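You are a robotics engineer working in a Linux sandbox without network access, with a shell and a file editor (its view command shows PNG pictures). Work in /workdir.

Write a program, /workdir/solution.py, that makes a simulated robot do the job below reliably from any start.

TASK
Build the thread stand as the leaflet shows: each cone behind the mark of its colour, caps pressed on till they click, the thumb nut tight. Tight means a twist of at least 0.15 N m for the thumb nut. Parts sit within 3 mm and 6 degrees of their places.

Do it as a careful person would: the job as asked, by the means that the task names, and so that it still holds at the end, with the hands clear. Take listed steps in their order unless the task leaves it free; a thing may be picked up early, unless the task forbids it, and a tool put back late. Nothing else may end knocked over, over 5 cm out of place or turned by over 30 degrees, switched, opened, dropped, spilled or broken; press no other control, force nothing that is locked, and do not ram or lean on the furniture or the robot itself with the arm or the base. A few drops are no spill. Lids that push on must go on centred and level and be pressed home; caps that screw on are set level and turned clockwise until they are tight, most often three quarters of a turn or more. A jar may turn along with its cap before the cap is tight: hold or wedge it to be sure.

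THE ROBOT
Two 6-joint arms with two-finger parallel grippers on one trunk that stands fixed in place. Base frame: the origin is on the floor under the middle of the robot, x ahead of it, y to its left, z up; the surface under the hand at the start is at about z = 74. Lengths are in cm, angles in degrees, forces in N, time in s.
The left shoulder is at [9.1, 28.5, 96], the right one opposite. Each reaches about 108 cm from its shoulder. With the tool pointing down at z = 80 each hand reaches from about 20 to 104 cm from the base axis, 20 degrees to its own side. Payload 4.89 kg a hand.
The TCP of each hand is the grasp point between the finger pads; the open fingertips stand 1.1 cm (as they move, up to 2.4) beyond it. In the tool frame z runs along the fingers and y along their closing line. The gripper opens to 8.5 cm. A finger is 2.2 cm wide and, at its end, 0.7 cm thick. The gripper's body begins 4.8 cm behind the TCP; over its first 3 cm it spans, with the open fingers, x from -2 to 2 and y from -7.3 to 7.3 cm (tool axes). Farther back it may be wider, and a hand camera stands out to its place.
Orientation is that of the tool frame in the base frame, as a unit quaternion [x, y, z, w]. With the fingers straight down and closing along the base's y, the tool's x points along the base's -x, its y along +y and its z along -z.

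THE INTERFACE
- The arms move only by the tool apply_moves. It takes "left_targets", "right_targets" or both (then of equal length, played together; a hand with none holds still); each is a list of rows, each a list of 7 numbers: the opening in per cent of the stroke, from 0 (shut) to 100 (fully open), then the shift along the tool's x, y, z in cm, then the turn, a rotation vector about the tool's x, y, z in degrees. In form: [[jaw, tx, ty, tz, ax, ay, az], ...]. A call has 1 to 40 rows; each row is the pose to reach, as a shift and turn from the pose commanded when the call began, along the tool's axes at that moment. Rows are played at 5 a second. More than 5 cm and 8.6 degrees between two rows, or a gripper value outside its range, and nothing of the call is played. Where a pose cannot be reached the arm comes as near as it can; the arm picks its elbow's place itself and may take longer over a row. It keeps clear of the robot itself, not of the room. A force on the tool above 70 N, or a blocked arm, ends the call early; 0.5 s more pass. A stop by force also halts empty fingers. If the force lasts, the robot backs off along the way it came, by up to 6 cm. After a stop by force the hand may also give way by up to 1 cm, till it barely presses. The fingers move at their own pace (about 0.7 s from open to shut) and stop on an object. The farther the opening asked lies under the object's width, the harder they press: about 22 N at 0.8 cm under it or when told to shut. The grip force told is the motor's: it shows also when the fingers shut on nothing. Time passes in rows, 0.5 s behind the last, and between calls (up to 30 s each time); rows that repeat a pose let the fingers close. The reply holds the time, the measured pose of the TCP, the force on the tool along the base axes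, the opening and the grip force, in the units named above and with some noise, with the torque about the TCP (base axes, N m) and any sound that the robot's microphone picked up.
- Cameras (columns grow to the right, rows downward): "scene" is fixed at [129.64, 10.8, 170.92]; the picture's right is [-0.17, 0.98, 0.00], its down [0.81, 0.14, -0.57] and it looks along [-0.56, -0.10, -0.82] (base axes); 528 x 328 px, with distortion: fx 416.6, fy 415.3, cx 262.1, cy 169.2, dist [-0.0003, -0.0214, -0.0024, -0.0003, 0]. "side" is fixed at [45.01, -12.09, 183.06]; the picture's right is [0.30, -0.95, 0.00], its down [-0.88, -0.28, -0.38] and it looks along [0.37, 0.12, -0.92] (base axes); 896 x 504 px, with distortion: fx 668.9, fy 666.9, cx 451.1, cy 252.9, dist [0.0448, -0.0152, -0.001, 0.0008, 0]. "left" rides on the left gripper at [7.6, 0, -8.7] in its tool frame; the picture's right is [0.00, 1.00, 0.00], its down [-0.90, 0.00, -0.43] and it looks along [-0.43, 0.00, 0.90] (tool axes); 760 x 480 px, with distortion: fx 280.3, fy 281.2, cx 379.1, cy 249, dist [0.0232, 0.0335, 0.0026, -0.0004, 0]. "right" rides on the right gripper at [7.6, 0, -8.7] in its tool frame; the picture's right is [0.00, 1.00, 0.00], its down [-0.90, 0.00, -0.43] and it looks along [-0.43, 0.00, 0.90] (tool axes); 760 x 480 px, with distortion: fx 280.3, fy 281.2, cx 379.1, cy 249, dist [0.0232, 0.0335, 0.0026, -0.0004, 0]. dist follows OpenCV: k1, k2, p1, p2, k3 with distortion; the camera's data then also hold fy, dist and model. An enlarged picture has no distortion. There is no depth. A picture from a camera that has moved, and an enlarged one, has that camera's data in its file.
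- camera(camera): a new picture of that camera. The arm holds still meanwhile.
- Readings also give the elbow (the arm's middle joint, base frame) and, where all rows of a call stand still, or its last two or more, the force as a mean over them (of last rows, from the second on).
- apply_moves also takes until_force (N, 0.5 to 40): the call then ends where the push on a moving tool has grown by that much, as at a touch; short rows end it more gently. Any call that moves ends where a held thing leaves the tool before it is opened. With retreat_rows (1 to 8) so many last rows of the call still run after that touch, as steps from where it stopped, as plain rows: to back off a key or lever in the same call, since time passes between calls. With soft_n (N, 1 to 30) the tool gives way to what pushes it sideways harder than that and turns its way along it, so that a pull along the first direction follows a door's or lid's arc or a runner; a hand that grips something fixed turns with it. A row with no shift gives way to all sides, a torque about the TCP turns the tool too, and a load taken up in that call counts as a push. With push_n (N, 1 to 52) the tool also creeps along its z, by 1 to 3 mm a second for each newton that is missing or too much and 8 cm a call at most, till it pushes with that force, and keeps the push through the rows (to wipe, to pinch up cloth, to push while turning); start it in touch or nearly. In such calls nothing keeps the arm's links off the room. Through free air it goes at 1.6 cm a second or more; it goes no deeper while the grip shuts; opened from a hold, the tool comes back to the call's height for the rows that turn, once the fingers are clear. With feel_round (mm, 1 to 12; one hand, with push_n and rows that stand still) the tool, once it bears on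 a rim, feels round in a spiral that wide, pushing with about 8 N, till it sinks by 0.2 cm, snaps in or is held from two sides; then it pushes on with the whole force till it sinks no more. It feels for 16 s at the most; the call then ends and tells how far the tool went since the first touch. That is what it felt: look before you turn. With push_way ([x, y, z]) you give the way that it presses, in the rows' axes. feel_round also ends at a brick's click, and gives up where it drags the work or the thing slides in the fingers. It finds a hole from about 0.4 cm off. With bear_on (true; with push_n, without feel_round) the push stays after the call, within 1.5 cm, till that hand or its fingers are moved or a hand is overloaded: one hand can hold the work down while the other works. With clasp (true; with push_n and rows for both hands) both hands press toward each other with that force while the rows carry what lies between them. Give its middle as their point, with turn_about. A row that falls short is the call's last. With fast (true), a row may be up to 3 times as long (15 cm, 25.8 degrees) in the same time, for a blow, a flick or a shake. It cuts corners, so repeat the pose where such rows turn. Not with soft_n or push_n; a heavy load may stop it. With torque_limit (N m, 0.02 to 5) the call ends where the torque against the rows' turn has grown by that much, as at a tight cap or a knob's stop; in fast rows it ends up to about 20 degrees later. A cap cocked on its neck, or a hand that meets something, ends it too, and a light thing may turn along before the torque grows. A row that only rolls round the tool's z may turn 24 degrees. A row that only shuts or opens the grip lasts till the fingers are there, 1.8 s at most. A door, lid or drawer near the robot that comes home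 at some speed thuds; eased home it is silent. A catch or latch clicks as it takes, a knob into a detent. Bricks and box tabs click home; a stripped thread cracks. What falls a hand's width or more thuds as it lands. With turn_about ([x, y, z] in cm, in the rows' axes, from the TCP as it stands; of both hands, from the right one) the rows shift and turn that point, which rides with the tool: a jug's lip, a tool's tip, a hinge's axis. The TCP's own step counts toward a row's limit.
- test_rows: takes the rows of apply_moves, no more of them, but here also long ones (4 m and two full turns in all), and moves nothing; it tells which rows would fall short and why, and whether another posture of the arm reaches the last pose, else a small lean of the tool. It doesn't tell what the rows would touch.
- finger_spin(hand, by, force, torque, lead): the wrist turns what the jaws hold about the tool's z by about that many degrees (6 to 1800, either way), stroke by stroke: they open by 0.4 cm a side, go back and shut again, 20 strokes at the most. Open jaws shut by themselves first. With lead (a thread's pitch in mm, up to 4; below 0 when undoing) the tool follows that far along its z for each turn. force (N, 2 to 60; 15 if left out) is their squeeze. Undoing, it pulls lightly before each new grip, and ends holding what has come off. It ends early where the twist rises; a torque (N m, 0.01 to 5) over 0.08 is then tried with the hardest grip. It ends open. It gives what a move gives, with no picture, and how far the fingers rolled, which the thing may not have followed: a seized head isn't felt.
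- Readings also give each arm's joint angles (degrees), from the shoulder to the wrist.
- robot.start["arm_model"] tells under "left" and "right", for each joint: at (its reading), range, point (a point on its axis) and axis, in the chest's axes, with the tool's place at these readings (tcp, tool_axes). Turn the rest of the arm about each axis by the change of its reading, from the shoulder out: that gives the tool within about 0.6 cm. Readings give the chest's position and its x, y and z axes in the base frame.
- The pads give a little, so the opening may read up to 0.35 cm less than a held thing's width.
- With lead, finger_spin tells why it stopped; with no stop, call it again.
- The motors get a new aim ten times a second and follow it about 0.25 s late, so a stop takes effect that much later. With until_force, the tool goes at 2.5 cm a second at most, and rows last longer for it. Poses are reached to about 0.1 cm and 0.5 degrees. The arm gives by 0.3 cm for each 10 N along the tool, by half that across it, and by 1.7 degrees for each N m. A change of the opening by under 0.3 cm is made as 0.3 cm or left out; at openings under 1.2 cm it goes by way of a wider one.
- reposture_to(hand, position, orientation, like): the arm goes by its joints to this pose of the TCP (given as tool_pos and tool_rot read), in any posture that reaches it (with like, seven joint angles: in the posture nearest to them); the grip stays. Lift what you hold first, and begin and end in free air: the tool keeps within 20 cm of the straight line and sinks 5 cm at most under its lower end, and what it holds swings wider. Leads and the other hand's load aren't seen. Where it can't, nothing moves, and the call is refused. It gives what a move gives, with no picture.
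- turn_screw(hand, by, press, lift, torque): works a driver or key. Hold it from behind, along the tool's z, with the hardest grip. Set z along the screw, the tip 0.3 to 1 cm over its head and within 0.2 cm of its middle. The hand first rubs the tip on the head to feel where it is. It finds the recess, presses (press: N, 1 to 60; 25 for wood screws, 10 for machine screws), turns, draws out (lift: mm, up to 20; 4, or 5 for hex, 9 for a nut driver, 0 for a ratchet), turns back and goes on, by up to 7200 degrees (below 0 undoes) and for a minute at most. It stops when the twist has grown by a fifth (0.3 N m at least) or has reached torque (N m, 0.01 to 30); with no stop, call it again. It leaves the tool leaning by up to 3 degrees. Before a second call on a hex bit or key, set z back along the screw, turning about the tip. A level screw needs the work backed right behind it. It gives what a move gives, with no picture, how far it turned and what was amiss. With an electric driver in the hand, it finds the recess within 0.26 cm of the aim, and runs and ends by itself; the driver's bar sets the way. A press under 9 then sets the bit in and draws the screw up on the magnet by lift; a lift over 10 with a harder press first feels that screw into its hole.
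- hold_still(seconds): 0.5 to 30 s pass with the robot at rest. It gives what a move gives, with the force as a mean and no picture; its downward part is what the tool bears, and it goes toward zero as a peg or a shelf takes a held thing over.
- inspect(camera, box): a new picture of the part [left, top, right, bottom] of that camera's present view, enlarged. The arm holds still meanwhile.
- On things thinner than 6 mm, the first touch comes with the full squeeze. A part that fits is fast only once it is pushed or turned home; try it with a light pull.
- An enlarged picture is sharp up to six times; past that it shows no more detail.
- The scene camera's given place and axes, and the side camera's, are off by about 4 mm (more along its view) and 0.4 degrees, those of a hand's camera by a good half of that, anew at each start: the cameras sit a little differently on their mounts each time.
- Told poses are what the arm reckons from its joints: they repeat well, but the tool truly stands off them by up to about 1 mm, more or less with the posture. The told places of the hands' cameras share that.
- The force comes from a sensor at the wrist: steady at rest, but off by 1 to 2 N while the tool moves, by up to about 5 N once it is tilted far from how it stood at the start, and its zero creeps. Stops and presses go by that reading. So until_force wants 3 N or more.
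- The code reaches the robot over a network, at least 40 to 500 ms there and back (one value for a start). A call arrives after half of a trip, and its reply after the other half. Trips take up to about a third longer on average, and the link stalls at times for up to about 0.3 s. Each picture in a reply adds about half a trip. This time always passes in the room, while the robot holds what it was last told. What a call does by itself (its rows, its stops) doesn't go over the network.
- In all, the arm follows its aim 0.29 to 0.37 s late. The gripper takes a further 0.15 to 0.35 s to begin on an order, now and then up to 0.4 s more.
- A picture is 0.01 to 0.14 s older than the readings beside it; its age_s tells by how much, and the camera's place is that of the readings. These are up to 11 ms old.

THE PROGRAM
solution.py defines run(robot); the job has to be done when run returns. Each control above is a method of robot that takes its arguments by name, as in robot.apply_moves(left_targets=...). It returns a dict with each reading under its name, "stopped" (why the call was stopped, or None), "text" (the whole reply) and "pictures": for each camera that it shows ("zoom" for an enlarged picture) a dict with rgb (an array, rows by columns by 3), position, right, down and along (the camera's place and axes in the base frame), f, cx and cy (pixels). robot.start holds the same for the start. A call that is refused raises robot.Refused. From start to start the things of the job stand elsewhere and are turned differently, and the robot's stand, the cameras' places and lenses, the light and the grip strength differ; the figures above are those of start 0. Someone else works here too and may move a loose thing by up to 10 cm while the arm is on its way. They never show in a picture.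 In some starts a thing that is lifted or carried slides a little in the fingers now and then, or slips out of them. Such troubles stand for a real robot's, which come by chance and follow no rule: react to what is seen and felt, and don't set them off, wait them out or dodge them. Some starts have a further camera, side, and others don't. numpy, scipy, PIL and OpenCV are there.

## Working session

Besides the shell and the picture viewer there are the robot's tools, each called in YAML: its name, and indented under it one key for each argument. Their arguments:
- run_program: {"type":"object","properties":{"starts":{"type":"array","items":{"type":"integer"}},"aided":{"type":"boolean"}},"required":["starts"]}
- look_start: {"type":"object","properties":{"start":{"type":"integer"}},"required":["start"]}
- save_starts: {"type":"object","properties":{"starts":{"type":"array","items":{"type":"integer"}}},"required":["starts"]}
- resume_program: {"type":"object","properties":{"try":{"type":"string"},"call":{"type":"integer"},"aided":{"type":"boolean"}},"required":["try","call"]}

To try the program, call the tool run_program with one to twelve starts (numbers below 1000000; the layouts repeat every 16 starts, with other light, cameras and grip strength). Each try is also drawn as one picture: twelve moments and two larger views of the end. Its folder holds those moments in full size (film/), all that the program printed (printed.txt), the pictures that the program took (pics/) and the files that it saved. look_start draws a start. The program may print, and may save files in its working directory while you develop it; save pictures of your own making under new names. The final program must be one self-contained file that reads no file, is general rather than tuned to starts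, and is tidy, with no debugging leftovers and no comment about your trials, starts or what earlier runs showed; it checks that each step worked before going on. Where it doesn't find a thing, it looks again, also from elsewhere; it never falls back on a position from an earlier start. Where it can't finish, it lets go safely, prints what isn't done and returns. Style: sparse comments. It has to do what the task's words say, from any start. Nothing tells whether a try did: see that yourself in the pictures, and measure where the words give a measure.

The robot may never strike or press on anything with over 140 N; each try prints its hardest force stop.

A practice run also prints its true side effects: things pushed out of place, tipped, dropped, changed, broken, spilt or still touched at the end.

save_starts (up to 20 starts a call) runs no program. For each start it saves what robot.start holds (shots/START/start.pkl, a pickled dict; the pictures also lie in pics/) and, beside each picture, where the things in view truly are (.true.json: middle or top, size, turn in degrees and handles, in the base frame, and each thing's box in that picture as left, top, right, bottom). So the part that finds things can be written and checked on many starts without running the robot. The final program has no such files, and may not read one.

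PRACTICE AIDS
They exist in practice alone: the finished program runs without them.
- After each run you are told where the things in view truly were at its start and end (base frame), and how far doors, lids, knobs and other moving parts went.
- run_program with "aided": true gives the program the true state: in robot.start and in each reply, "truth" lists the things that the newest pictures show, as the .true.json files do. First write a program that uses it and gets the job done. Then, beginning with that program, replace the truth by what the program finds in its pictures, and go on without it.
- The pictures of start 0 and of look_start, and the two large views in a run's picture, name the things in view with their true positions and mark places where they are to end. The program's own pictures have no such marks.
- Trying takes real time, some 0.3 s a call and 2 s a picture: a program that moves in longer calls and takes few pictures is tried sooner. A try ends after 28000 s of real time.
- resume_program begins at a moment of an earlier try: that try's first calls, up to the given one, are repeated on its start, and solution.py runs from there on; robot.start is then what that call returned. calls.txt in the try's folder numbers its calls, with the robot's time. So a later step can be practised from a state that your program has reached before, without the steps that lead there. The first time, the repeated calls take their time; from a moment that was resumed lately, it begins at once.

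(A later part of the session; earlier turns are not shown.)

```bash
cd /workdir && sed -n 420,850p solution.py
```

```text
    for reach in np.geomspace(min(0.3 * scale, 14.0) + 1.0, 2.5, 4).astype(int):
        outline = shape.outline(part.origin, part.axes, view.eye)
        x, found = fit_outline(view, lambda x: placed(outline, *pose(x)), np.zeros(5),
                               [0.5, 0.3, 0.3, 5.0, 5.0], (reach, reach))
        part = Part(part.kind, *pose(x), part.colour)
    distance = cv2.distanceTransform(np.uint8(~silhouette(view, part)), cv2.DIST_L2, 3) / scale
    inside, around = (mask[zone].sum() / (zone.sum() + 1) for zone in (distance == 0, np.abs(distance - 0.3) < 0.2))
    match = min(inside / 0.6, 1.0) * max(1.0 - 2.0 * around, 0.1) * (part.bottom() > TABLE - 0.7)
    return len(outline) * max(found - 0.35, 0.0) * match, found * match, part


def likely_poses(view, kind, colour, spot, ground):
    """The ways that a round part seen at about this spot may lie."""
    shape, guesses = SHAPES[kind], []
    shifts = shape.radius * grid((0.56, 0.08), (0.56, 0.08), (0, 1))
    blur = round(0.035 * shape.radius * view.scale(spot) + 0.4, 1)
    for tilt in shape.tilts:
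        for azimuth in np.arange(0.0, 360.0, 15.0 if 25 < tilt < 155 else 45.0 if tilt % 180 else 360.0):
            axes = yawed(azimuth) @ rotation([0.0, tilt, 0.0])
            middle = spot + (ground + shape.depth(axes) - spot[2]) * (view.eye - spot) / (view.eye - spot)[2]
            origins = middle + shifts - axes @ shape.middle
            outline = shape.outline(middle - axes @ shape.middle, axes, view.eye)
            scores = edge_scores(view, outline, origins, axes, blur)
            guesses.append((scores.max() / len(outline) ** 0.7, Part(kind, origins[scores.argmax()], axes, colour)))
    return [part for _, part in sorted(guesses, key=lambda guess: -guess[0])[:12]]


# ---------------------------------------------------------------- stand, mast and guide

def path(corners, height=0.0, density=4.0, sign=0):
    points = [at(corner, height) for corner in corners]
    return np.vstack([line(a, b, max(4, int(density * apart(a, b))), sign) for a, b in zip(points, points[1:])])


def mirrored(half):
    """An outline that is the same on both sides of its x axis."""
    return np.vstack([half, half * [1, -1, 1, -1, 1, 1, 1]])


# The stand's origin is on its deck in the middle of the pins, x points away from the marks.
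MARKS = np.vstack([path([(-4.15, y - 1.95), (-3.2, y - 1.95), (-3.2, y + 1.95), (-4.15, y + 1.95)], 0.0, 8)
                   for y in PIN_PLACES])
STAND = np.vstack([MARKS, mirrored(path([(-3.5, 15.5), (6.5, 15.5)], -0.2, 3))])
REAR = np.vstack([mirrored(path([(2.0, 15.5), (7.5, 15.5), (7.5, 2.0)], -0.1, 2)),
                  placed(square(1.2, SOCKET_TOP - DECK, 5), [SOCKET_BEHIND, 0.0, 0.0])])
SOCKET = np.vstack([square(1.2), square(0.62, sign=-1)])

# The guide's origin is under the middle of its hub, x points away from its bar.
HUB = np.vstack([square(1.1, 1.4), square(0.42, 1.4, 6, -1)])
BAR = mirrored(path([(-1.3, 0.7), (-5.3, 0.7), (-5.3, 13.0), (-6.7, 13.0), (-6.7, 0.0)], 1.2, 2))
DOTS = np.vstack([placed(ring(0.45, 1.2, 10), [-6.0, y, 0.0]) for y in PIN_PLACES])
GUIDE = np.vstack([HUB, BAR, DOTS])
GUIDE_MIDDLE = np.vstack([HUB, mirrored(path([(-1.3, 0.7), (-5.3, 0.7), (-5.3, 2.5)], 1.2, 5))])
GUIDE_NECK = np.vstack([square(1.08, 1.4), square(0.42, 1.4, 8), line((-0.42, -0.4, 0.0), (-0.42, 0.4, 0.0), 16),
                        mirrored(path([(-1.3, 0.7), (-5.0, 0.7)], 1.25, 6))])

# The top of the standing mast, bare and with the guide on it; the origin is the top of the stud.
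STUD = np.vstack([ring(0.22, 0.0, 24), ring(0.3, -0.08, 24)])
TENON = np.vstack([STUD, square(0.4, -1.3), square(0.58, -2.7)])
CROWN = np.vstack([STUD, square(0.42, -1.3), square(1.08, -1.3, 16)])

# The lying mast's origin is the middle of its foot, x points to its stud.
MAST = mirrored(np.vstack([path([(0.0, 0.6), (17.0, 0.6)], 0.6, 2), path([(0.0, 0.0), (0.0, 0.6)], 0.6, 14),
                           path([(17.0, 0.6), (17.0, 0.4), (18.4, 0.4), (18.4, 0.0)], 0.4, 8),
                           path([(18.5, 0.25), (19.6, 0.25)], 0.0, 8)]))

# Held, the mast's z points to its stud and its x to the camera.
MAST_FACE = mirrored(np.vstack([line((0.6, 0.6, 1.3), (0.6, 0.6, 10.5), 24), line((0.6, 0.6, 0.1), (0.6, 0.6, 1.3), 12),
                                line((0.6, 0.0, 0.0), (0.6, 0.5, 0.0), 10), line((0.6, 0.6, 15.0), (0.6, 0.6, 17.0), 8),
                                line((0.6, 0.0, 17.0), (0.6, 0.55, 17.0), 8)]))
MAST_BLANK = np.vstack([line((0.6, -0.35, z), (0.6, 0.35, z), 8) for z in np.arange(0.4, 3.5, 0.1)])


class Frame:
    """A part that is not round: its edges as seen in the hand, and how it is gripped."""

    def __init__(self, edges, pivot, width, opening):
        self.edges, self.pivot, self.width, self.opening, self.swivel = edges, np.array(pivot), width, opening, 9.0

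    def outline(self, *_):
        return self.edges


GRIPS = dict(SHAPES, mast=Frame(MAST_FACE, (0.25, 0.0, 0.0), 1.2, 2.1),
             guide=Frame(GUIDE_NECK, (0.0, 0.0, 1.0), 2.2, 3.6))


def slid_mast(view, arm):
    """The held mast, shifted along its length to where its shoulder shows as the first edge across its smooth face."""
    held, heights = arm.held, np.arange(11.0, 17.8, 0.05)
    face = np.stack(np.broadcast_arrays(0.6, np.linspace(-0.3, 0.3, 5), heights[:, None]), -1)
    points = arm.point(held.origin) + face @ (arm.axes @ held.axes).T
    shade = view.sample(view.log, view.pixels(points)).mean((1, 2))
    edges = np.abs(shade[4:] - 2 * shade[2:-2] + shade[:-4])
    first = np.argmax(edges > 0.13)
    slide = 17.0 - heights[2 + first + edges[first:first + 8].argmax()]
    if edges.max() <= 0.13 or abs(slide) < 0.12:
        return held
    return Part(held.kind, held.origin - slide * held.axes[:, 2], held.axes)


def fit_held(view, arm, margin=None):
    """Fits how a part sits between the pads: it can slide along them and swivel about the closing line.

    Such a slide is believed only if it fits better by the margin; without a margin, the pose is just refined.
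    """
    held, grip, mast = arm.held, GRIPS[arm.held.kind], arm.held.kind == "mast"
    axes = arm.axes @ held.axes
    gripped = grip.pivot + mast * UP * ((corner(arm.gap) - held.origin) @ held.axes[:, 2])
    pivot = arm.point(held.origin) + axes @ gripped
    ways = np.array([np.cross(arm.axes[:, 1], axes[:, 2]), arm.axes[:, 1], axes[:, 2]])

    def pose(x):
        turned = rotation(x[..., 3:] @ ways) @ axes
        return pivot + x[..., :3] @ ways - turned @ gripped, turned

    def visible(x):
        outline = grip.outline(*pose(x), view.eye)
        return outline[~arm.covers(view.eye, placed(outline, *pose(x))[:, :3])]

    def fit(guesses, spread):
        blur = 0.025 * view.scale(pivot) + 0.3
        scores = edge_scores(view, visible(np.zeros(6)), *pose(guesses), blur)
        if mast:
            scores -= edge_scores(view, MAST_BLANK, *pose(guesses), blur)
        start = guesses[scores.argmax()]
        outline = visible(start)
        return fit_outline(view, lambda x: placed(outline, *pose(x)), start, spread, (3, 2) if mast else (8, 5, 3, 2))

    none, across, along = (0, 1), (0.1, 0.05), (0.7, 0.05)
    if margin is None:
        fits = [fit(grid(none, (0.1, 0.02), none, none, (1.5, 0.05), none), [0.02, 0.05, 0.02, 0.2, 0.1, 0.2])]
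    elif mast:
        fits = [fit(grid(none, across, none, none, none, none), [0.02, 0.05, 0.05, 0.2, 0.1, 0.2]),
                fit(grid(none, across, none, none, (grip.swivel, 0.25), none), [0.02, 0.05, 0.05, 0.2, 0.3, 0.2])]
    else:
        fits = [fit(grid(along, across, none, none, none, none), [0.2, 0.05, 0.05, 0.3, 0.5, 0.3]),
                fit(grid(along, across, (0.4, 0.2), none, (grip.swivel, 3.0), none) - [0, 0, 0.2, 0, 0, 0],
                    [0.2, 0.05, 0.2, 0.3, 0.3 + 0.2 * grip.swivel, 0.3])]
    x, found = fits[-1] if fits[-1][1] > fits[0][1] + (margin or 0.0) else fits[0]
    return arm.local(Part(held.kind, *pose(x), held.colour)), found


def fit_level(view, outline, origin, yaw, spread=(0.3, 0.3, 0.05, 1.0), reaches=(6, 4, 3, 2)):
    x, found = fit_outline(view, lambda x: placed(outline, x[:3], yawed(x[3])), np.r_[origin, yaw], spread, reaches)
    return x[:3], x[3], found


def find_level(view, outline, level, low, high, yaws, pitch=0.15):
    """Looks for a thing whose origin is at a known level; gives its place, its turn and how well it fits."""
    height = level + np.median(outline[:, 2])
    vote, xy, yaw = Plan(view, low, high, pitch).search(outline, height, yaws)
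    origin, yaw, found = fit_level(view, outline, at(xy, level), yaw)
    return origin, yaw, (vote + found) / 2


def find_pin(view, guess):
    """The top of a chamfered pin near a guess."""
    outline = np.vstack([ring(0.3, -0.1, 24), ring(0.2, 0.0, 16)])
    plan = Plan(view, guess - 1.25, guess + 1.25, 0.025)
    _, xy, _ = plan.search(np.vstack([ring(0.3), ring(0.2)]), guess[2] - 0.05, [0.0])
    return fit_outline(view, lambda x: placed(outline, x), at(xy, guess[2]), [0.05, 0.05, 0.01], (3, 2, 2))


def find_near(view, outline, guess, yaw, spans, spread):
    """Looks for a thing of known turn around a guess; gives its place, its turn and the share of it that was found."""
    shifts = grid(*spans)
    blur = 0.4 * spans[0][1] * view.scale(guess) + 0.6
    scores = edge_scores(view, placed(outline, np.zeros(3), yawed(yaw)), guess + shifts, np.eye(3), blur)
    return fit_level(view, outline, guess + shifts[scores.argmax()], yaw, spread)


def find_stud(outline, yaw, view, guess):
    top, _, found = find_near(view, outline, guess, yaw, ((1.2, 0.03), (1.2, 0.03), (0, 1)), (0.05, 0.05, 0.02, 0.5))
    return top, found


def sits(view, kind, seat, within):
    """Whether the picture shows a round part in its seat, or no more than so much above it."""
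    outline = SHAPES[kind].outline(seat, np.eye(3), view.eye)
    origin, _, found = find_near(view, outline, seat + 0.4 * UP, 0.0, ((0.5, 0.05), (0.5, 0.05), (0.8, 0.1)),
                                 (0.1, 0.1, 0.2, 0.01))
    return found > 0.3 and origin[2] < seat[2] + within


# ---------------------------------------------------------------- arms

def attitude(heading, lean):
    """Tool axes with the camera on the side of the heading and the fingers leaning that way."""
    return yawed(heading) @ rotation([0.0, -lean, 0.0]) @ np.diag([1.0, -1.0, -1.0])


def angles(axes):
    heading = np.degrees(np.arctan2(axes[0, 1], -axes[1, 1]))
    return heading, np.degrees(np.arctan2(axes[:, 2] @ yawed(heading)[:, 0], -axes[2, 2]))


def fingertip(gap):
    """How far the fingertips stand beyond the TCP."""
    return np.sqrt(5.715 ** 2 - (gap / 2 - 0.6) ** 2) - 3.298


def corner(gap, lean=LEAN):
    """The pads' lowest corner in the tool frame."""
    return np.array([-1.1 * np.sign(lean), 0.0, fingertip(gap)])


def pad_outline(gap):
    tip, rows = fingertip(gap), []
    for side in (1, -1):
        face = gap / 2 + 0.04
        inner, outer = side * (face + 0.14), side * (face + 0.65)
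        rows += [line((1.1, inner, tip - 3.6), (1.1, inner, tip - 0.7), 16, -side),
                 line((1.1, outer, tip - 3.6), (1.1, outer, tip - 1.5), 12, side),
                 line((1.1, inner, tip - 3.75), (1.1, outer, tip - 3.75), 16, side),
                 line((1.0, inner, tip - 0.23), (1.0, outer, tip - 0.23), 12),
                 line((0.5, side * face, tip), (-0.5, side * face, tip), 8),
                 line((-1.1, side * face, tip - 3.4), (-1.1, side * face, tip - 0.8), 16)]
    return np.vstack(rows)


def hand_balls(gap):
    """Balls (x, y, z, radius) in the tool frame that cover the hand."""
    tip, half = fingertip(gap), gap / 2
    shut = 1 - gap / STROKE
    knuckle = (half + 2.5, tip - 5.1)
    links = [((half + 0.35, tip - 0.3), (half + 0.35, tip - 3.5), 0.75, 0.4),
             ((half + 0.9, tip - 1.7), (half + 1.1, tip - 4.0), 0.4, 0.55),
             ((half + 0.9, tip - 4.3), knuckle, 0.8, 0.65),
             (knuckle, (6.2 - 0.7 * shut, -8.7 + 2.35 * shut), 0.8, 0.65),
             ((half + 0.75, tip - 4.45), (1.3, -7.75), 1.35, 0.65)]
    balls = [(x * wide, side * y, z, radius) for start, end, wide, radius in links
             for y, z in np.linspace(start, end, 6) for x in (-1, 0, 1) for side in (-1, 1)]
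    balls += [(0, y, -8.2, 2.2) for y in (-2, 0, 2)] + [(0, 0, z, 4.3) for z in np.arange(-11.5, -27, -3)]
    return np.array(balls + [(8.3, 0, -10.2, 2.6)])


class Arm:
    def __init__(self, robot, side):
        self.robot, self.side = robot, side
        self.outward = 1 if side == "left" else -1
        start = robot.start
        self.root = np.array(start["chest position"]) + start["arm_model"][side]["point"][0]
        self.read(start)
        self.opening = STROKE
        self.mount = np.zeros(6)
        self.held, self.route = None, []
        self.heard = ""
        picture = start["pictures"][side]
        self.lens = dict(picture, position=(picture["position"] - self.pos) @ self.axes,
                         **{name: picture[name] @ self.axes for name in ("right", "down", "along")})

    def read(self, reply):
        self.reply = reply
        self.pos = np.array(reply[self.side + "_tool_pos"], float)
        self.axes = Rotation.from_quat(reply[self.side + "_tool_rot"]).as_matrix()
        self.gap = reply[self.side + "_finger_gap"]
        self.force = np.array(reply.get(self.side + "_mean force", reply[self.side + "_ft_force"]))

    def twist(self, spot):
        """The torque on the resting tool about the upright through a spot, in N m."""
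        self.read(self.robot.hold_still(seconds=0.5))
        return self.reply[self.side + "_wrist_torque"][2] + np.cross(self.pos - spot, self.force)[2] / 100.0

    def holds(self):
        return self.held is not None and self.gap > GRIPS[self.held.kind].width - 0.6

    def level(self):
        """The height of the held part's underside."""
        return self.point(self.held.origin)[2]

    def point(self, local):
        return self.pos + self.axes @ local

    def local(self, part):
        return Part(part.kind, (part.origin - self.pos) @ self.axes, self.axes.T @ part.axes, part.colour)

    def covers(self, eye, points):
        """Which points the pads hide from an eye."""
        rays = points[:, None] + np.linspace(0.0, 5.0, 26)[:, None] * unit(eye - points)[:, None]
        x, y, z = np.moveaxis((rays - self.pos) @ self.axes, -1, 0)
        abreast = np.abs(np.abs(y) - self.gap / 2 - 0.7) < 0.65
        return np.any((np.abs(x) < 1.1) & abreast & (z < fingertip(self.gap)), 1)

    def hides(self, eye, points):
        """Whether the fingers hide any of some far points from an eye."""
        balls = hand_balls(self.gap)[:-7]
        centres = self.pos + balls[:, :3] @ self.axes.T - eye
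        return np.any(np.linalg.norm(np.cross(centres[:, None], unit(points - eye)), axis=2) < 0.6 * balls[:, 3:])

    def reaches(self, pos, axes):
        """Whether the pose is in reach, with the wrist wound the way that it always is in this job."""
        bearing, stretch, roll = self.posture(pos, axes)
        return stretch > 1.2 and roll > 3.0 and 3.0 < self.outward * (self.wound(pos, axes) - bearing) < 300.0

    def wrist(self, pos, axes):
        """The arm's bearing, the middle of its wrist, and the end of its forearm."""
        middle = pos - 24.2 * axes[:, 2]
        x, y, _ = middle - self.root
        bearing = np.degrees(np.arctan2(y, x) + self.outward * np.arcsin(min(1.0, 13.4 / np.hypot(x, y))))
        return bearing, middle, middle - 10.0 * unit(np.cross(axes[:, 2], yawed(bearing)[:, 1]))

    def posture(self, pos, axes):
        """The arm's bearing, the room left to its full stretch, and the room left to its last joint's stop."""
        bearing, middle, end = self.wrist(pos, axes)
        x, y, _ = (end - middle) @ axes
        ahead, _, up = (end - self.root) @ yawed(bearing)
        return bearing, 81.7 - np.hypot(ahead, up), (self.outward * np.degrees(np.arctan2(y, x)) + 210.0) % 360.0 - 35.0

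    def wrist_balls(self, pos, axes):
        bearing, middle, end = self.wrist(pos, axes)
        side = self.outward * yawed(bearing)[:, 1]
        return np.array([[*middle, 6.0]] + [[*(end + step * side), 7.5] for step in (0.0, 7.0, 14.0)])

    def wound(self, pos, axes):
        """The heading, counted the way round that the wrist can turn."""
        bearing = self.posture(pos, axes)[0]
        return bearing + self.outward * ((self.outward * (angles(axes)[0] - bearing) + 30.0) % 360.0 - 30.0)

    def leg(self, start, end, pace):
        (pos0, axes0), (pos1, axes1) = start, end
        first = np.array([self.wound(pos0, axes0), angles(axes0)[1]])
        last = np.array([self.wound(pos1, axes1), angles(axes1)[1]])
        twist0, twist1 = (Rotation.from_matrix(attitude(*a).T @ axes).as_rotvec(degrees=True)
                          for a, axes in ((first, axes0), (last, axes1)))
        turn = np.linalg.norm(last - first) + np.linalg.norm(twist1 - twist0)
        count = int(max(np.linalg.norm(pos1 - pos0) / pace, turn / 8.0)) + 1
        return [(pos0 + t * (pos1 - pos0),
                 attitude(*(first + t * (last - first))) @ rotation(twist0 + t * (twist1 - twist0)))
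                for t in np.arange(1, count + 1) / count]

    def send(self, rows, **options):
        rows = [[100.0 * gap / STROKE] + [float(v) for v in row] for gap, *row in rows]
        self.read(self.robot.apply_moves(**{self.side + "_targets": rows}, **options))
        self.heard += " ".join(line for line in self.reply["text"].splitlines() if line.startswith("heard"))
        return self.reply["stopped"]

    def row(self, pos, axes, origin):
        turn = Rotation.from_matrix(origin[1].T @ axes).as_rotvec(degrees=True)
        return [self.opening, *((pos - origin[0]) @ origin[1]), *turn]

    def follow(self, *stations, pace=4.0, **options):
        """Moves through poses (position, axes); tells why it stopped short, if it did."""
        origin = (self.pos, self.axes)
        path = [pose for start, end in zip((origin,) + stations, stations) for pose in self.leg(start, end, pace)]
        while path:
            rows = list(itertools.takewhile(lambda row: np.linalg.norm(row[4:]) < 170,
                                            (self.row(*pose, origin) for pose in path[:39])))
            origin, path = path[len(rows) - 1], path[len(rows):]
            stopped = self.send(rows + rows[-1:], **options)
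            if stopped:
                return stopped
        return None

    def askew(self, axes):
        return np.degrees(Rotation.from_matrix(self.axes.T @ axes).magnitude())

    def detour(self, start, end):
        """Stations nearer to the shoulder, if a wide turn between two poses would pass out of reach."""
        poses = self.leg(start, end, np.inf)
        spare = min(self.posture(*pose)[1] for pose in poses)
        if len(poses) < 6 or spare > 0.5:
            return []
        back = (3.0 - 1.2 * spare) * unit(at((start[0] + end[0]) / 2 - self.root, 0.0))
        return [(start[0] - back, start[1]), (end[0] - back, end[1])]

    def move(self, *stations, pace=4.0):
        stations = tuple(pose for start, end in zip(((self.pos, self.axes),) + stations, stations)
                         for pose in self.detour(start, end) + [end])
        for _ in range(2):
            stopped = self.follow(*stations, pace=pace)
            if stopped:
                raise Setback(f"the {self.side} arm was stopped: {stopped}")
            if np.linalg.norm(self.pos - stations[-1][0]) < 0.6 and self.askew(stations[-1][1]) < 3.0:
                return
            stations = stations[-1:]
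        raise Setback(f"the {self.side} arm did not get to its place")

    def convey(self, pos, axes):
        """Moves with the held part, and keeps the station in mind for the way back."""
        self.move((pos, axes), pace=3.0)
        self.route.append((pos, axes))

    def swing(self, spot, degrees):
        """Turns the hand about the upright through a spot."""
        turns = [yawed(turn) for turn in np.linspace(0.0, degrees, int(abs(degrees) / 7.5) + 2)[1:]]
        rows = [self.row(spot + turn @ (self.pos - spot), turn @ self.axes, (self.pos, self.axes)) for turn in turns]
        self.send(rows, torque_limit=0.6)

    def settle(self, local, goal, axes, within=0.058):
        """Brings a point that rides with the tool as exactly over a goal as the arm's 1 mm steps allow."""
        for _ in range(5):
            askew = self.askew(axes) > 0.55
            miss = np.abs(self.point(local) - goal)
            if not askew and miss[:2].max() < within and miss[2] < 0.25:
                break
            aim = axes if askew else self.axes
            self.move((goal - aim @ local, aim), pace=2.0)

    def probe(self, shift, force, pace=0.5):
        """A straight move that ends at a touch; tells whether it did. It leaves the arm no aim to spring on to."""
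        goal = self.pos + shift
        touched = self.follow((goal, self.axes), pace=pace, until_force=force) is not None
        if not touched and 0.17 < (goal - self.pos) @ unit(shift) < 0.6:
            self.nudge(self.pos - goal)
        return touched

    def nudge(self, shift):
        """Shifts the aim, whether or not the tool can follow."""
        return self.send([[self.opening, *(shift @ self.axes * min(k / 3, 1.0)), 0, 0, 0] for k in range(1, 6)])

    def grip(self, gap):
        self.opening = float(np.clip(gap, 0.0, STROKE))
        self.send([[self.opening, 0, 0, 0, 0, 0, 0]] * 2)

    def take(self, part, widest=0.0):
        """Shuts the fingers on a part; tells whether they hold it."""
        grip, opening = GRIPS[part.kind], self.opening
        self.grip(grip.width - 1.0 if part.kind in SHAPES else 0.0)
        if not grip.width - 0.35 < self.gap < max(grip.width, widest) + 0.35:
            self.grip(opening)
            return False
        self.held, self.route = self.local(part), [(self.pos, self.axes)]
        self.held.origin[1] = 0.0
        return True

    def look(self, points=None, margin=1.0):
        """A picture from the hand, enlarged around these points if there are any."""
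        if points is None:
            return View(self.robot.camera(camera=self.side)["pictures"][self.side], self.mount)
```

```bash
cd /workdir && sed -n 850,1270p solution.py
```

```text
            return View(self.robot.camera(camera=self.side)["pictures"][self.side], self.mount)
        lens = View(self.lens, self.mount)
        local = (np.atleast_2d(points) - self.pos) @ self.axes
        uv = lens.pixels(local)
        size = np.array(lens.rgb.shape[1::-1], float)
        share = np.clip(np.max((np.ptp(uv, axis=0) + 2 * margin * lens.scale(local.mean(0))) / size), 1 / 6, 0.95)
        low = np.clip((uv.min(0) + uv.max(0) - share * size) / 2, 0, (1 - share) * size)
        box = [int(v) for v in np.r_[low, low + share * size]]
        return View(self.robot.inspect(camera=self.side, box=box)["pictures"]["zoom"], self.mount)

    def look_at(self, kind, origin, margin=1.0):
        return self.look(origin + UP * [[0.0], [SHAPES[kind].height]], SHAPES[kind].radius + margin)

    def calibrate(self):
        """Measures how the camera truly sits, from the open fingers in its picture."""
        pads = pad_outline(STROKE)
        view = self.look(placed(pads, self.pos, self.axes)[:, :3], 0.8)
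        shifts = grid(*[(0.8, 0.08)] * 3)
        shift = shifts[edge_scores(view, pads, self.pos + shifts, self.axes).argmax()]
        x, found = fit_outline(view, lambda x: placed(pads, self.pos + x[:3], rotation(x[3:]) @ self.axes),
                               np.r_[shift, 0, 0, 0], [0.3] * 3 + [0.15] * 3, (6, 4, 3, 2))
        if found > 0.6:
            back = rotation(-x[3:])
            eye = self.pos + back @ (view.eye - self.pos - x[:3])
            self.mount = np.r_[(eye - view.eye) @ view.axes, -x[3:] @ view.axes]
        return found > 0.6


# ---------------------------------------------------------------- the job

def room(points, columns):
    """How far each point is from the nearest of some upright columns (x, y, radius, top)."""
    x, y, radius, top = np.array(columns, float).T
    points = points[..., None, :]
    beside = np.hypot(points[..., 0] - x, points[..., 1] - y) - radius
    return np.hypot(np.maximum(beside, 0), np.maximum(points[..., 2] - top, 0)).min(-1)


def gripping(spot, heading, width, lean=LEAN):
    """The pose that has the pads' lowest corner at a spot."""
    axes = attitude(heading, lean)
    return spot - axes @ corner(width, lean), axes


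def raised(pose, rise):
    return pose[0] + rise * UP, pose[1]


def grasp(part, turn, lean):
    """The pose that grips a round part however it lies; the turn and the lean count in the part's own frame."""
    shape, axes = SHAPES[part.kind], part.axes @ attitude(turn, lean)
    tip = part.origin + (shape.grip_height + 1.15) * part.axes[:, 2] + 0.7 * axes[:, 2]
    lowest = tip[2] - np.abs(axes[2, :2]) @ [1.1, shape.width / 2 + 0.5]
    return tip - fingertip(shape.width) * axes[:, 2] + max(part.bottom() + 0.2 - lowest, 0.0) * UP, axes


def laying(held, spot, axes):
    """The pose with these axes in which a held part rests on a spot."""
    return spot + SHAPES[held.kind].depth(axes @ held.axes) * UP - axes @ held.middle(), axes


class Bench:
    """What is known of the table, and the ways of looking at it."""

    def __init__(self, robot):
        self.robot = robot
        self.arms = self.left, self.right = Arm(robot, "left"), Arm(robot, "right")
        self.origin = self.yaw = self.colours = self.stud = None
        self.loose, self.vacated, self.fallen = [], [], []
        self.stacks = [[] for _ in PIN_PLACES]
        self.uprights = [(SOCKET_BEHIND, 0.0, 1.7, SOCKET_TOP)] + [(0.0, y, 0.3, PIN_TOP) for y in PIN_PLACES]
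        self.safe_height = CLEAR
        self.homes = {}
        self.retries = 0

    def on_stand(self, x, y, z):
        return at(self.origin + yawed(self.yaw) @ [x, y, 0.0], z)

    def off_stand(self, points):
        return (points - self.origin) @ yawed(self.yaw)

    def ground(self, points):
        """The level of the deck or the table under some points."""
        x, y, _ = self.off_stand(points).T
        return np.where((np.abs(x - 1.6) < 6.2) & (np.abs(y) < 15.8), DECK, TABLE)

    def stacked(self):
        return [Part(kind, self.on_stand(0, y, SEATS[kind]))
                for y, stack in zip(PIN_PLACES, self.stacks) for kind in stack]

    def fixed_columns(self):
        return ([(*self.on_stand(x, y, 0)[:2], radius, top) for x, y, radius, top in self.uprights]
                + [column for part in self.stacked() for column in part.columns()])

    def columns(self):
        return self.fixed_columns() + [column for part in self.loose for column in part.columns()]

    def clearance(self, pose, gap, spot):
        """The room around the hand, leaving out what stands at the spot where it works."""
        balls = hand_balls(gap)
        others = [column for column in self.columns() if apart(column, spot) > 1.0]
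        return np.min(room(pose[0] + balls[:, :3] @ pose[1].T, others) - balls[:, 3])

    def approach(self, arm, kind, origin):
        """The best heading to hold a round part at this place, with a mark for it; None if there is none."""
        shape, options = SHAPES[kind], []
        for heading in np.arange(-180.0, 180.0, 4.0):
            pose = gripping(origin + shape.grip_height * UP, heading, shape.width)
            above = raised(pose, self.safe_height - origin[2])
            if arm.reaches(*pose) and arm.reaches(*above):
                bearing, stretch, _ = arm.posture(*above)
                clearance = self.clearance(pose, shape.opening, origin)
                if clearance > 0.1:
                    winding = abs(arm.wound(*pose) - bearing - (18.0 + 15.0 * self.retries) * arm.outward)
                    mark = min(clearance, 1.2) + 0.1 * min(stretch, 5.0) - 0.01 * min(winding, 130.0)
                    options.append((mark, heading))
        return max(options, default=None)

    def rise(self, arm, height=None):
        """Lifts the hand straight up till the fingers and what they hold are above a height."""
        height = height or self.safe_height
        lowest = arm.point(corner(arm.gap, angles(arm.axes)[1]))[2]
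        if arm.held:
            lowest = min(lowest, arm.level())
        if lowest < height - 0.3:
            goal = arm.pos + (height - lowest) * UP
            short = max(-arm.posture(goal, arm.axes)[1], 0.0)
            arm.move((goal - 1.5 * short * unit(at(goal - arm.root, 0.0)), arm.axes), pace=2.0)

    def park(self, arm):
        home = np.array([54.0, 48.0 * arm.outward, 104.0])
        if np.linalg.norm(arm.pos - home) > 2.0:
            self.rise(arm)
            arm.move((home, attitude(35.0 * arm.outward, 15.0)))

    def call(self, arm):
        self.park(self.right if arm is self.left else self.left)
        self.rise(arm)

    def overlook(self, arm, middle, half, turn=15.0, aside=0.0):
        """An enlarged picture of a part of the table, from well above it."""
        self.call(arm)
        arm.opening = STROKE
        eye = at(middle, max(TABLE + 20.0 + 1.1 * half[0], self.safe_height + 13.0))
        for back in np.arange(aside, 40.0, 2.0):
            axes = attitude(arm.posture(eye, attitude(0, 0))[0] + turn * arm.outward, 15.0 + back)
            pos = eye - back * at(unit((eye - arm.root)[:2]), 0) - axes @ arm.lens["position"]
            if arm.reaches(pos, axes):
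                break
        arm.move((pos, axes))
        return arm.look([at(middle, FLOOR) + [x * half[0], y * half[1], 0] for x in (-1, 1) for y in (-1, 1)], 2.0)

    def in_sight(self, arm, view, part):
        """Whether the picture shows a part whole, not hidden by the fingers or the stand."""
        shape = SHAPES[part.kind]
        points = part.origin + np.vstack([ring(*row, 6)[:, :3] for row in shape.profile])
        return view.shows(points).all() and not arm.hides(view.eye, points) and not self.behind_stand(view, part)

    def behind_stand(self, view, part):
        top = part.origin + SHAPES[part.kind].height * UP
        return (room(np.linspace(top, view.eye, 60), self.fixed_columns()).min() == 0
                or self.ground(part.origin) == DECK)

    def on_table(self, point):
        """Whether a point is on the table and clear of the leaflet, whose drawings look like parts."""
        x, y, _ = self.off_stand(point)
        leaflet = x > 7.5 and abs(y) < 15.5 or x > 9.0 and abs(y) < 25.0
        return point[0] > TABLE_FRONT and abs(y) < 62.0 and not leaflet

    def notice(self, arm, view, middle, half):
        """Brings the list of loose parts up to date from a picture."""
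        seen = [part for part in find_parts(view, middle[:2] - half, middle[:2] + half)
                if self.on_table(part.origin) and not self.behind_stand(view, part)]
        self.loose = seen + [part for part in self.loose
                             if not any(apart(part.origin, new.origin) < 2.0 for new in seen)
                             and not (np.all(np.abs(part.origin - middle)[:2] < np.array(half) - 0.5)
                                      and self.in_sight(arm, view, part))]

    def scan(self, arm, middle, half=(11.5, 11.5), turn=15.0):
        self.notice(arm, self.overlook(arm, middle, half, turn), middle, half)

    def locate_stand(self):
        for arm, y in ((self.right, -6.0), (self.left, 8.0), (self.right, -20.0)):
            middle = np.array([84.0, y, DECK])
            view = self.overlook(arm, middle, (14.0, 26.0))
            origin, yaw, quality = find_level(view, STAND, DECK, middle - [16, 34, 0],
                                              middle + [24, 34, 0], np.arange(-20.0, 20.5))
            marks = [origin + yawed(yaw) @ [-3.75, place, 0.0] + ring(0.3)[:, :3] for place in PIN_PLACES]
            colours = [colour_name(view.colour(mark)) for mark in marks]
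            # Once the colours are known, a fallen part may hide a mark or two.
            known = self.colours and sum(new == old for new, old in zip(colours, self.colours)) >= 2
            if quality > 0.45 and (known or not self.colours and set(colours) == set(HUES)):
                self.origin, self.yaw, self.colours = origin, yaw, self.colours or colours
                return
        raise GiveUp("the stand with its four marks was not found")

    def check_stand(self, arm):
        """Makes sure, by the rear of its deck, that nobody has moved the stand."""
        shifts = grid((11.0, 0.2), (11.0, 0.2), (0, 1))
        scores = edge_scores(arm.look(), REAR, self.origin + shifts, yawed(self.yaw), 1.5)
        distance = np.linalg.norm(shifts, axis=1)
        if scores[distance > 1.0].max() > (1.15 + 0.1 * self.retries) * scores[distance < 0.5].max():
            raise Setback("the stand has been moved")

    def survey(self, turn=15.0):
        for arm in (self.right, self.left):
            self.scan(arm, self.on_stand(-9.0, 33.0 * arm.outward, FLOOR), (17.0, 19.0), turn)


class Rescuer(Bench):
    """Finds round parts that have fallen or cannot be taken in the usual way, and stands them at free places."""

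    def seek(self, kind, colour, near, dismissed):
        """Looks for one more part of a kind than is known, the nearest places first."""
        known, radius = self.loose + self.stacked() + dismissed, SHAPES[kind].radius
        marks = [self.on_stand(-3.8, y, DECK - 0.1) + grid((0.7, 0.7), (2.1, 2.1), (0.3, 0.3)) @ yawed(-self.yaw)
                 for y in PIN_PLACES]
        on_pins = [Part(kind, self.on_stand(0, y, SEATS[kind] + 0.3), colour=colour)
                   for y in PIN_PLACES if kind != "nut"]
        tiles = [self.on_stand(x, y, FLOOR) for x in (-15.0, 1.0) for y in (-32.0, 0.0, 32.0)]

        def look(middle, half, aside):
            arm = self.left if self.off_stand(middle)[1] > 10.0 else self.right
            view = self.overlook(arm, middle, half, aside=aside)
            mask = tinted(view, colour or kind) & ~view.covered(marks)
            for part in known:
                if part.kind != "cup" or part in self.loose:
                    mask &= ~silhouette(view, part)
            return arm, (view, mask)

        def fits(picture, spot, ground):
            return [fit_tumbled(*picture, part) for part in likely_poses(picture[0], kind, colour, spot, ground)]

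        for middle in [near] + sorted(tiles, key=lambda tile: apart(tile, near)):
            arm, wide = look(middle, (12.0, 18.0), 0.0)
            spots = [spot for spot in tinted_spots(*wide, radius, middle - [14, 22, 0], middle + [14, 22, 0])
                     if self.on_table(spot) and not arm.hides(wide[0].eye, spot)]
            finds = [max(fits(wide, spot, self.ground(spot) + 0.3), key=lambda fit: fit[0]) for spot in spots[:10]]
            finds += [fit_tumbled(*wide, part) for part in on_pins]
            for _, mark, part in sorted(finds, key=lambda fit: -fit[1])[:3]:
                if mark > 0.35 and all(np.linalg.norm(part.middle() - other.middle()) > 1.0 for other in known):
                    _, close = look(part.middle(), (5.0, 5.0), 10.0)
                    _, again, part = max(fits(close, part.middle(), part.bottom()) + [fit_tumbled(*close, part)],
                                         key=lambda fit: fit[0] + fit_tumbled(*wide, fit[2])[0])
                    borne = part.bottom() < DECK + 1.0 or room(part.middle(), self.columns()) < radius + 0.5
                    if borne and again > 0.3 and mark + again > 0.85:
                        return self.grounded(part, close[0].eye)
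        return None

    def grounded(self, part, eye):
        """Shifts a part along the line of sight till it rests on the ground, if it nearly does."""
        ray, gap = part.middle() - eye, self.ground(part.middle()) + 0.3 - part.bottom()
        return Part(part.kind, part.origin + ray * gap / ray[2], part.axes, part.colour) if abs(gap) < 1.2 else part

    def high(self, pose):
        return at(pose[0], self.safe_height + 8.0), pose[1]

    def ease(self, arm, pose, gap, spot):
        """A mark for a pose in which the hand works at a spot; None if it is out of reach or too tight."""
        _, closing, fingers = pose[1].T
        sideways = np.cross(fingers, unit(pose[0] - arm.root))[2]
        if (fingers[2] > -0.1 or abs(closing[2]) > 0.37 or abs(sideways) > 0.85
                or not (arm.reaches(*pose) and arm.reaches(*self.high(pose)))):
            return None
        balls = hand_balls(gap)
        balls[:, :3] = pose[0] + balls[:, :3] @ pose[1].T
        centres, radii = np.hsplit(np.vstack([balls, arm.wrist_balls(*pose)]), [3])
        rims = TABLE + np.clip(0.4 * (np.hypot(*(centres - spot)[:, :2].T) - 4.5), 0.0, 2.0)
        above = centres[:, 2] + 0.3 - np.maximum(self.ground(centres), rims)
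        beside = room(centres, [column for column in self.columns() if apart(column, spot) > 1.0])
        clearance = np.min(np.minimum(above, beside) - radii[:, 0])
        mark = min(clearance, 0.8) + 0.03 * min(arm.posture(*pose)[1], 10.0) - 2.0 * abs(closing[2])
        return mark if clearance > 0.05 else None

    def regrasp(self, part, gap, tried):
        """Plans how to take a part and lay it down as upright as can be: (arm, turn, lean, place, tool axes there)."""
        shape, grips = SHAPES[part.kind], {}
        for arm, lean, turn in itertools.product(self.arms, range(-170, 181, 10), range(0, 360, 10)):
            pose = grasp(part, turn, lean)
            mark = self.ease(arm, pose, gap, part.middle())
            if mark is not None and all(np.trace(axes.T @ pose[1]) < 2.8 for axes in tried):
                held = Part(part.kind, (part.origin - pose[0]) @ pose[1], pose[1].T @ part.axes)
                grips.setdefault((arm, lean), []).append((mark, turn, held))
        spots = sorted(self.vacated, key=lambda spot: -room(spot, self.columns()))[:6]
        for tilt in [*np.arange(0.0, shape.tipping - 5.0, 10.0), 95.0, 180.0]:
            plans = []
            for (arm, lean), options in grips.items():
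                mark, turn, held = max(options, key=lambda option: option[0])
                for spot, heading in itertools.product(spots, range(0, 360, 15)):
                    axes = attitude(heading, lean - np.sign(lean) * tilt)
                    ease = self.ease(arm, laying(held, spot, axes), gap, spot)
                    if ease is not None and room(spot, self.columns()) > shape.radius + 1.0:
                        toward = (axes @ held.axes[:, 2]) @ unit(arm.root - spot) if tilt > 90.0 else 0.0
                        plans.append((2.0 * mark + ease + toward - 0.003 * abs(lean - 40), arm, turn, lean, spot, axes))
            if plans:
                return max(plans, key=lambda plan: plan[0])[1:]
        return None

    def stand_up(self, part, tried):
        """Takes a part as it lies and sets it down elsewhere; gives its likely place then, or None if no grip suits."""
        shape = SHAPES[part.kind]
        gap = max(shape.opening, 2 * shape.radius + 1.1)
        plan = self.regrasp(part, gap, tried)
        if not plan:
            return None
        arm, turn, lean, spot, axes = plan
        self.call(arm)
        arm.opening = gap
        pose, hover = grasp(part, turn, lean), shape.depth(part.axes) + 2.0
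        tried.append(pose[1])
        arm.move(self.high(pose))
        if arm.probe(raised(pose, hover)[0] - arm.pos, 4.0):
            return part.middle()
        view = arm.look(part.middle(), max(shape.radius, shape.height / 2) + 2.0)
        _, mark, seen = fit_tumbled(view, tinted(view, part.colour or part.kind), part)
        if mark > 0.25 and np.linalg.norm(seen.middle() - part.middle()) < 1.5:
            part, pose = seen, grasp(seen, turn, lean)
            if not (arm.reaches(*pose) and arm.reaches(*self.high(pose))):
                return self.stand_up(part, tried) if len(tried) < 3 else part.middle()
        way = unit(UP - pose[1][2, 1] * pose[1][:, 1])
        arm.settle(np.zeros(3), pose[0] + hover * way, pose[1], 0.1)
        arm.probe(pose[0] - arm.pos, 4.0)
        if arm.pos[2] > pose[0][2] + 1.2 or not arm.take(part, 2 * shape.radius):
            return part.middle()
        tried.clear()
        pose = laying(arm.held, spot, axes)
        arm.move(self.high((arm.pos, arm.axes)), pace=2.0)
        arm.move(self.high(pose), pace=3.0)
        arm.probe(raised(pose, -0.8)[0] - arm.pos, 3.0)
        if arm.pos[2] > pose[0][2] + 2.0:
            raise Setback(f"there is no room to set the {part.kind} down")
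        arm.held = None
        arm.grip(gap + 0.6)
        arm.move(self.high((arm.pos, arm.axes)), pace=2.0)
        return spot

    def make_room(self, part):
        """Moves a standing part away from the side of a fallen one."""
        others = sorted(self.loose, key=lambda other: apart(other.origin, part.middle()))
        for other in [other for other in others if apart(other.origin, part.middle()) < 11.0]:
            self.loose = [item for item in others if item is not other] + [part]
            spot = self.stand_up(other, [])
            self.loose[-1] = other
            if spot is not None:
                other.origin = at(spot, other.origin[2])
                return
        raise Setback(f"there is no way to grip the {part.kind} as it lies")

    def retrieve(self, kind, colour, near, stuck=False):
        """Gets one more part of a kind to stand upright and free; one that is stuck is moved in any case."""
        tried, dismissed = [], []
        for _ in range(8):
            part = self.seek(kind, colour, near, dismissed)
            if part is None:
                break
            if (not stuck and part.axes[2, 2] > 0.99 and part.bottom() < FLOOR + 0.6
                    and any(self.approach(arm, kind, at(part.origin, FLOOR)) for arm in self.arms)):
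                self.loose.append(Part(kind, at(part.origin, FLOOR), colour=colour))
                return
            near, stuck = self.stand_up(part, tried), False
            if near is None:
                self.make_room(part)
                near = part.middle()
            if len(tried) >= 3:
                tried, dismissed = [], dismissed + [part]
        raise Setback(f"no {kind} could be found and stood up")


class Builder(Rescuer):
    def choose(self, kind, colour, seat):
        """The part to fetch, the arm for it and its heading, and the arm that can set the part in its seat."""
        placers = {arm: self.approach(arm, kind, seat) for arm in self.arms}
        options = []
        for part, picker, placer in itertools.product(self.loose, self.arms, self.arms):
            if part.kind == kind and part.colour == colour and placers[placer]:
                pick = self.approach(picker, kind, part.origin)
                if pick:
                    side = picker.outward * (part.origin[1] + seat[1] - 2 * self.origin[1])
                    options.append((pick[0] + placers[placer][0] + 0.05 * side + 10.0 * (picker is placer),
                                    part, picker, pick[1], placer))
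        return max(options, key=lambda option: option[0])[1:] if options else None

    def fetch(self, kind, colour, seat):
        """Gets a part into a hand that can set it in its seat, and gives that arm."""
        looked, surveyed, misses = None, False, 0
        for _ in range(14):
            choice = self.choose(kind, colour, seat)
            if not choice and not surveyed:
                surveyed = True
                self.survey(35.0)
                continue
            if not choice or misses == 2:
                alike = [part for part in self.loose if (part.kind, part.colour) == (kind, colour)]
                stuck = [choice[0]] if choice else alike[:1]
                self.loose, misses = [part for part in self.loose if part not in stuck], 0
                self.retrieve(kind, colour, stuck[0].origin if stuck else seat, bool(stuck))
                continue
            part, picker, heading, placer = choice
            if looked is None or looked[0] is not picker or apart(looked[1], part.origin) > 3.0:
                self.scan(picker, part.origin)
                looked = picker, part.origin
            elif not self.pick(picker, part, heading):
                looked, misses = None, misses + 1
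            elif picker is placer:
                return picker
            else:
                self.hand_over(picker, placer)
        raise Setback(f"no {kind} could be picked up")

    def pick(self, arm, part, heading):
        shape = SHAPES[part.kind]
        pose = gripping(part.origin + shape.grip_height * UP, heading, shape.width)
        arm.opening = shape.opening
        arm.move(raised(pose, self.safe_height - part.origin[2]))
        if arm.probe(raised(pose, shape.height + 1.5 - shape.grip_height)[0] - arm.pos, 4.0):
            return False
        view = arm.look_at(part.kind, part.origin, 1.5)
        seen = [new for new in find_parts(view, part.origin - 4.5, part.origin + 4.5)
                if (new.kind, new.colour) == (part.kind, part.colour) and apart(new.origin, part.origin) < 1.5]
        if not seen or collar_up(view, seen[0]):
            self.loose.remove(part)
```

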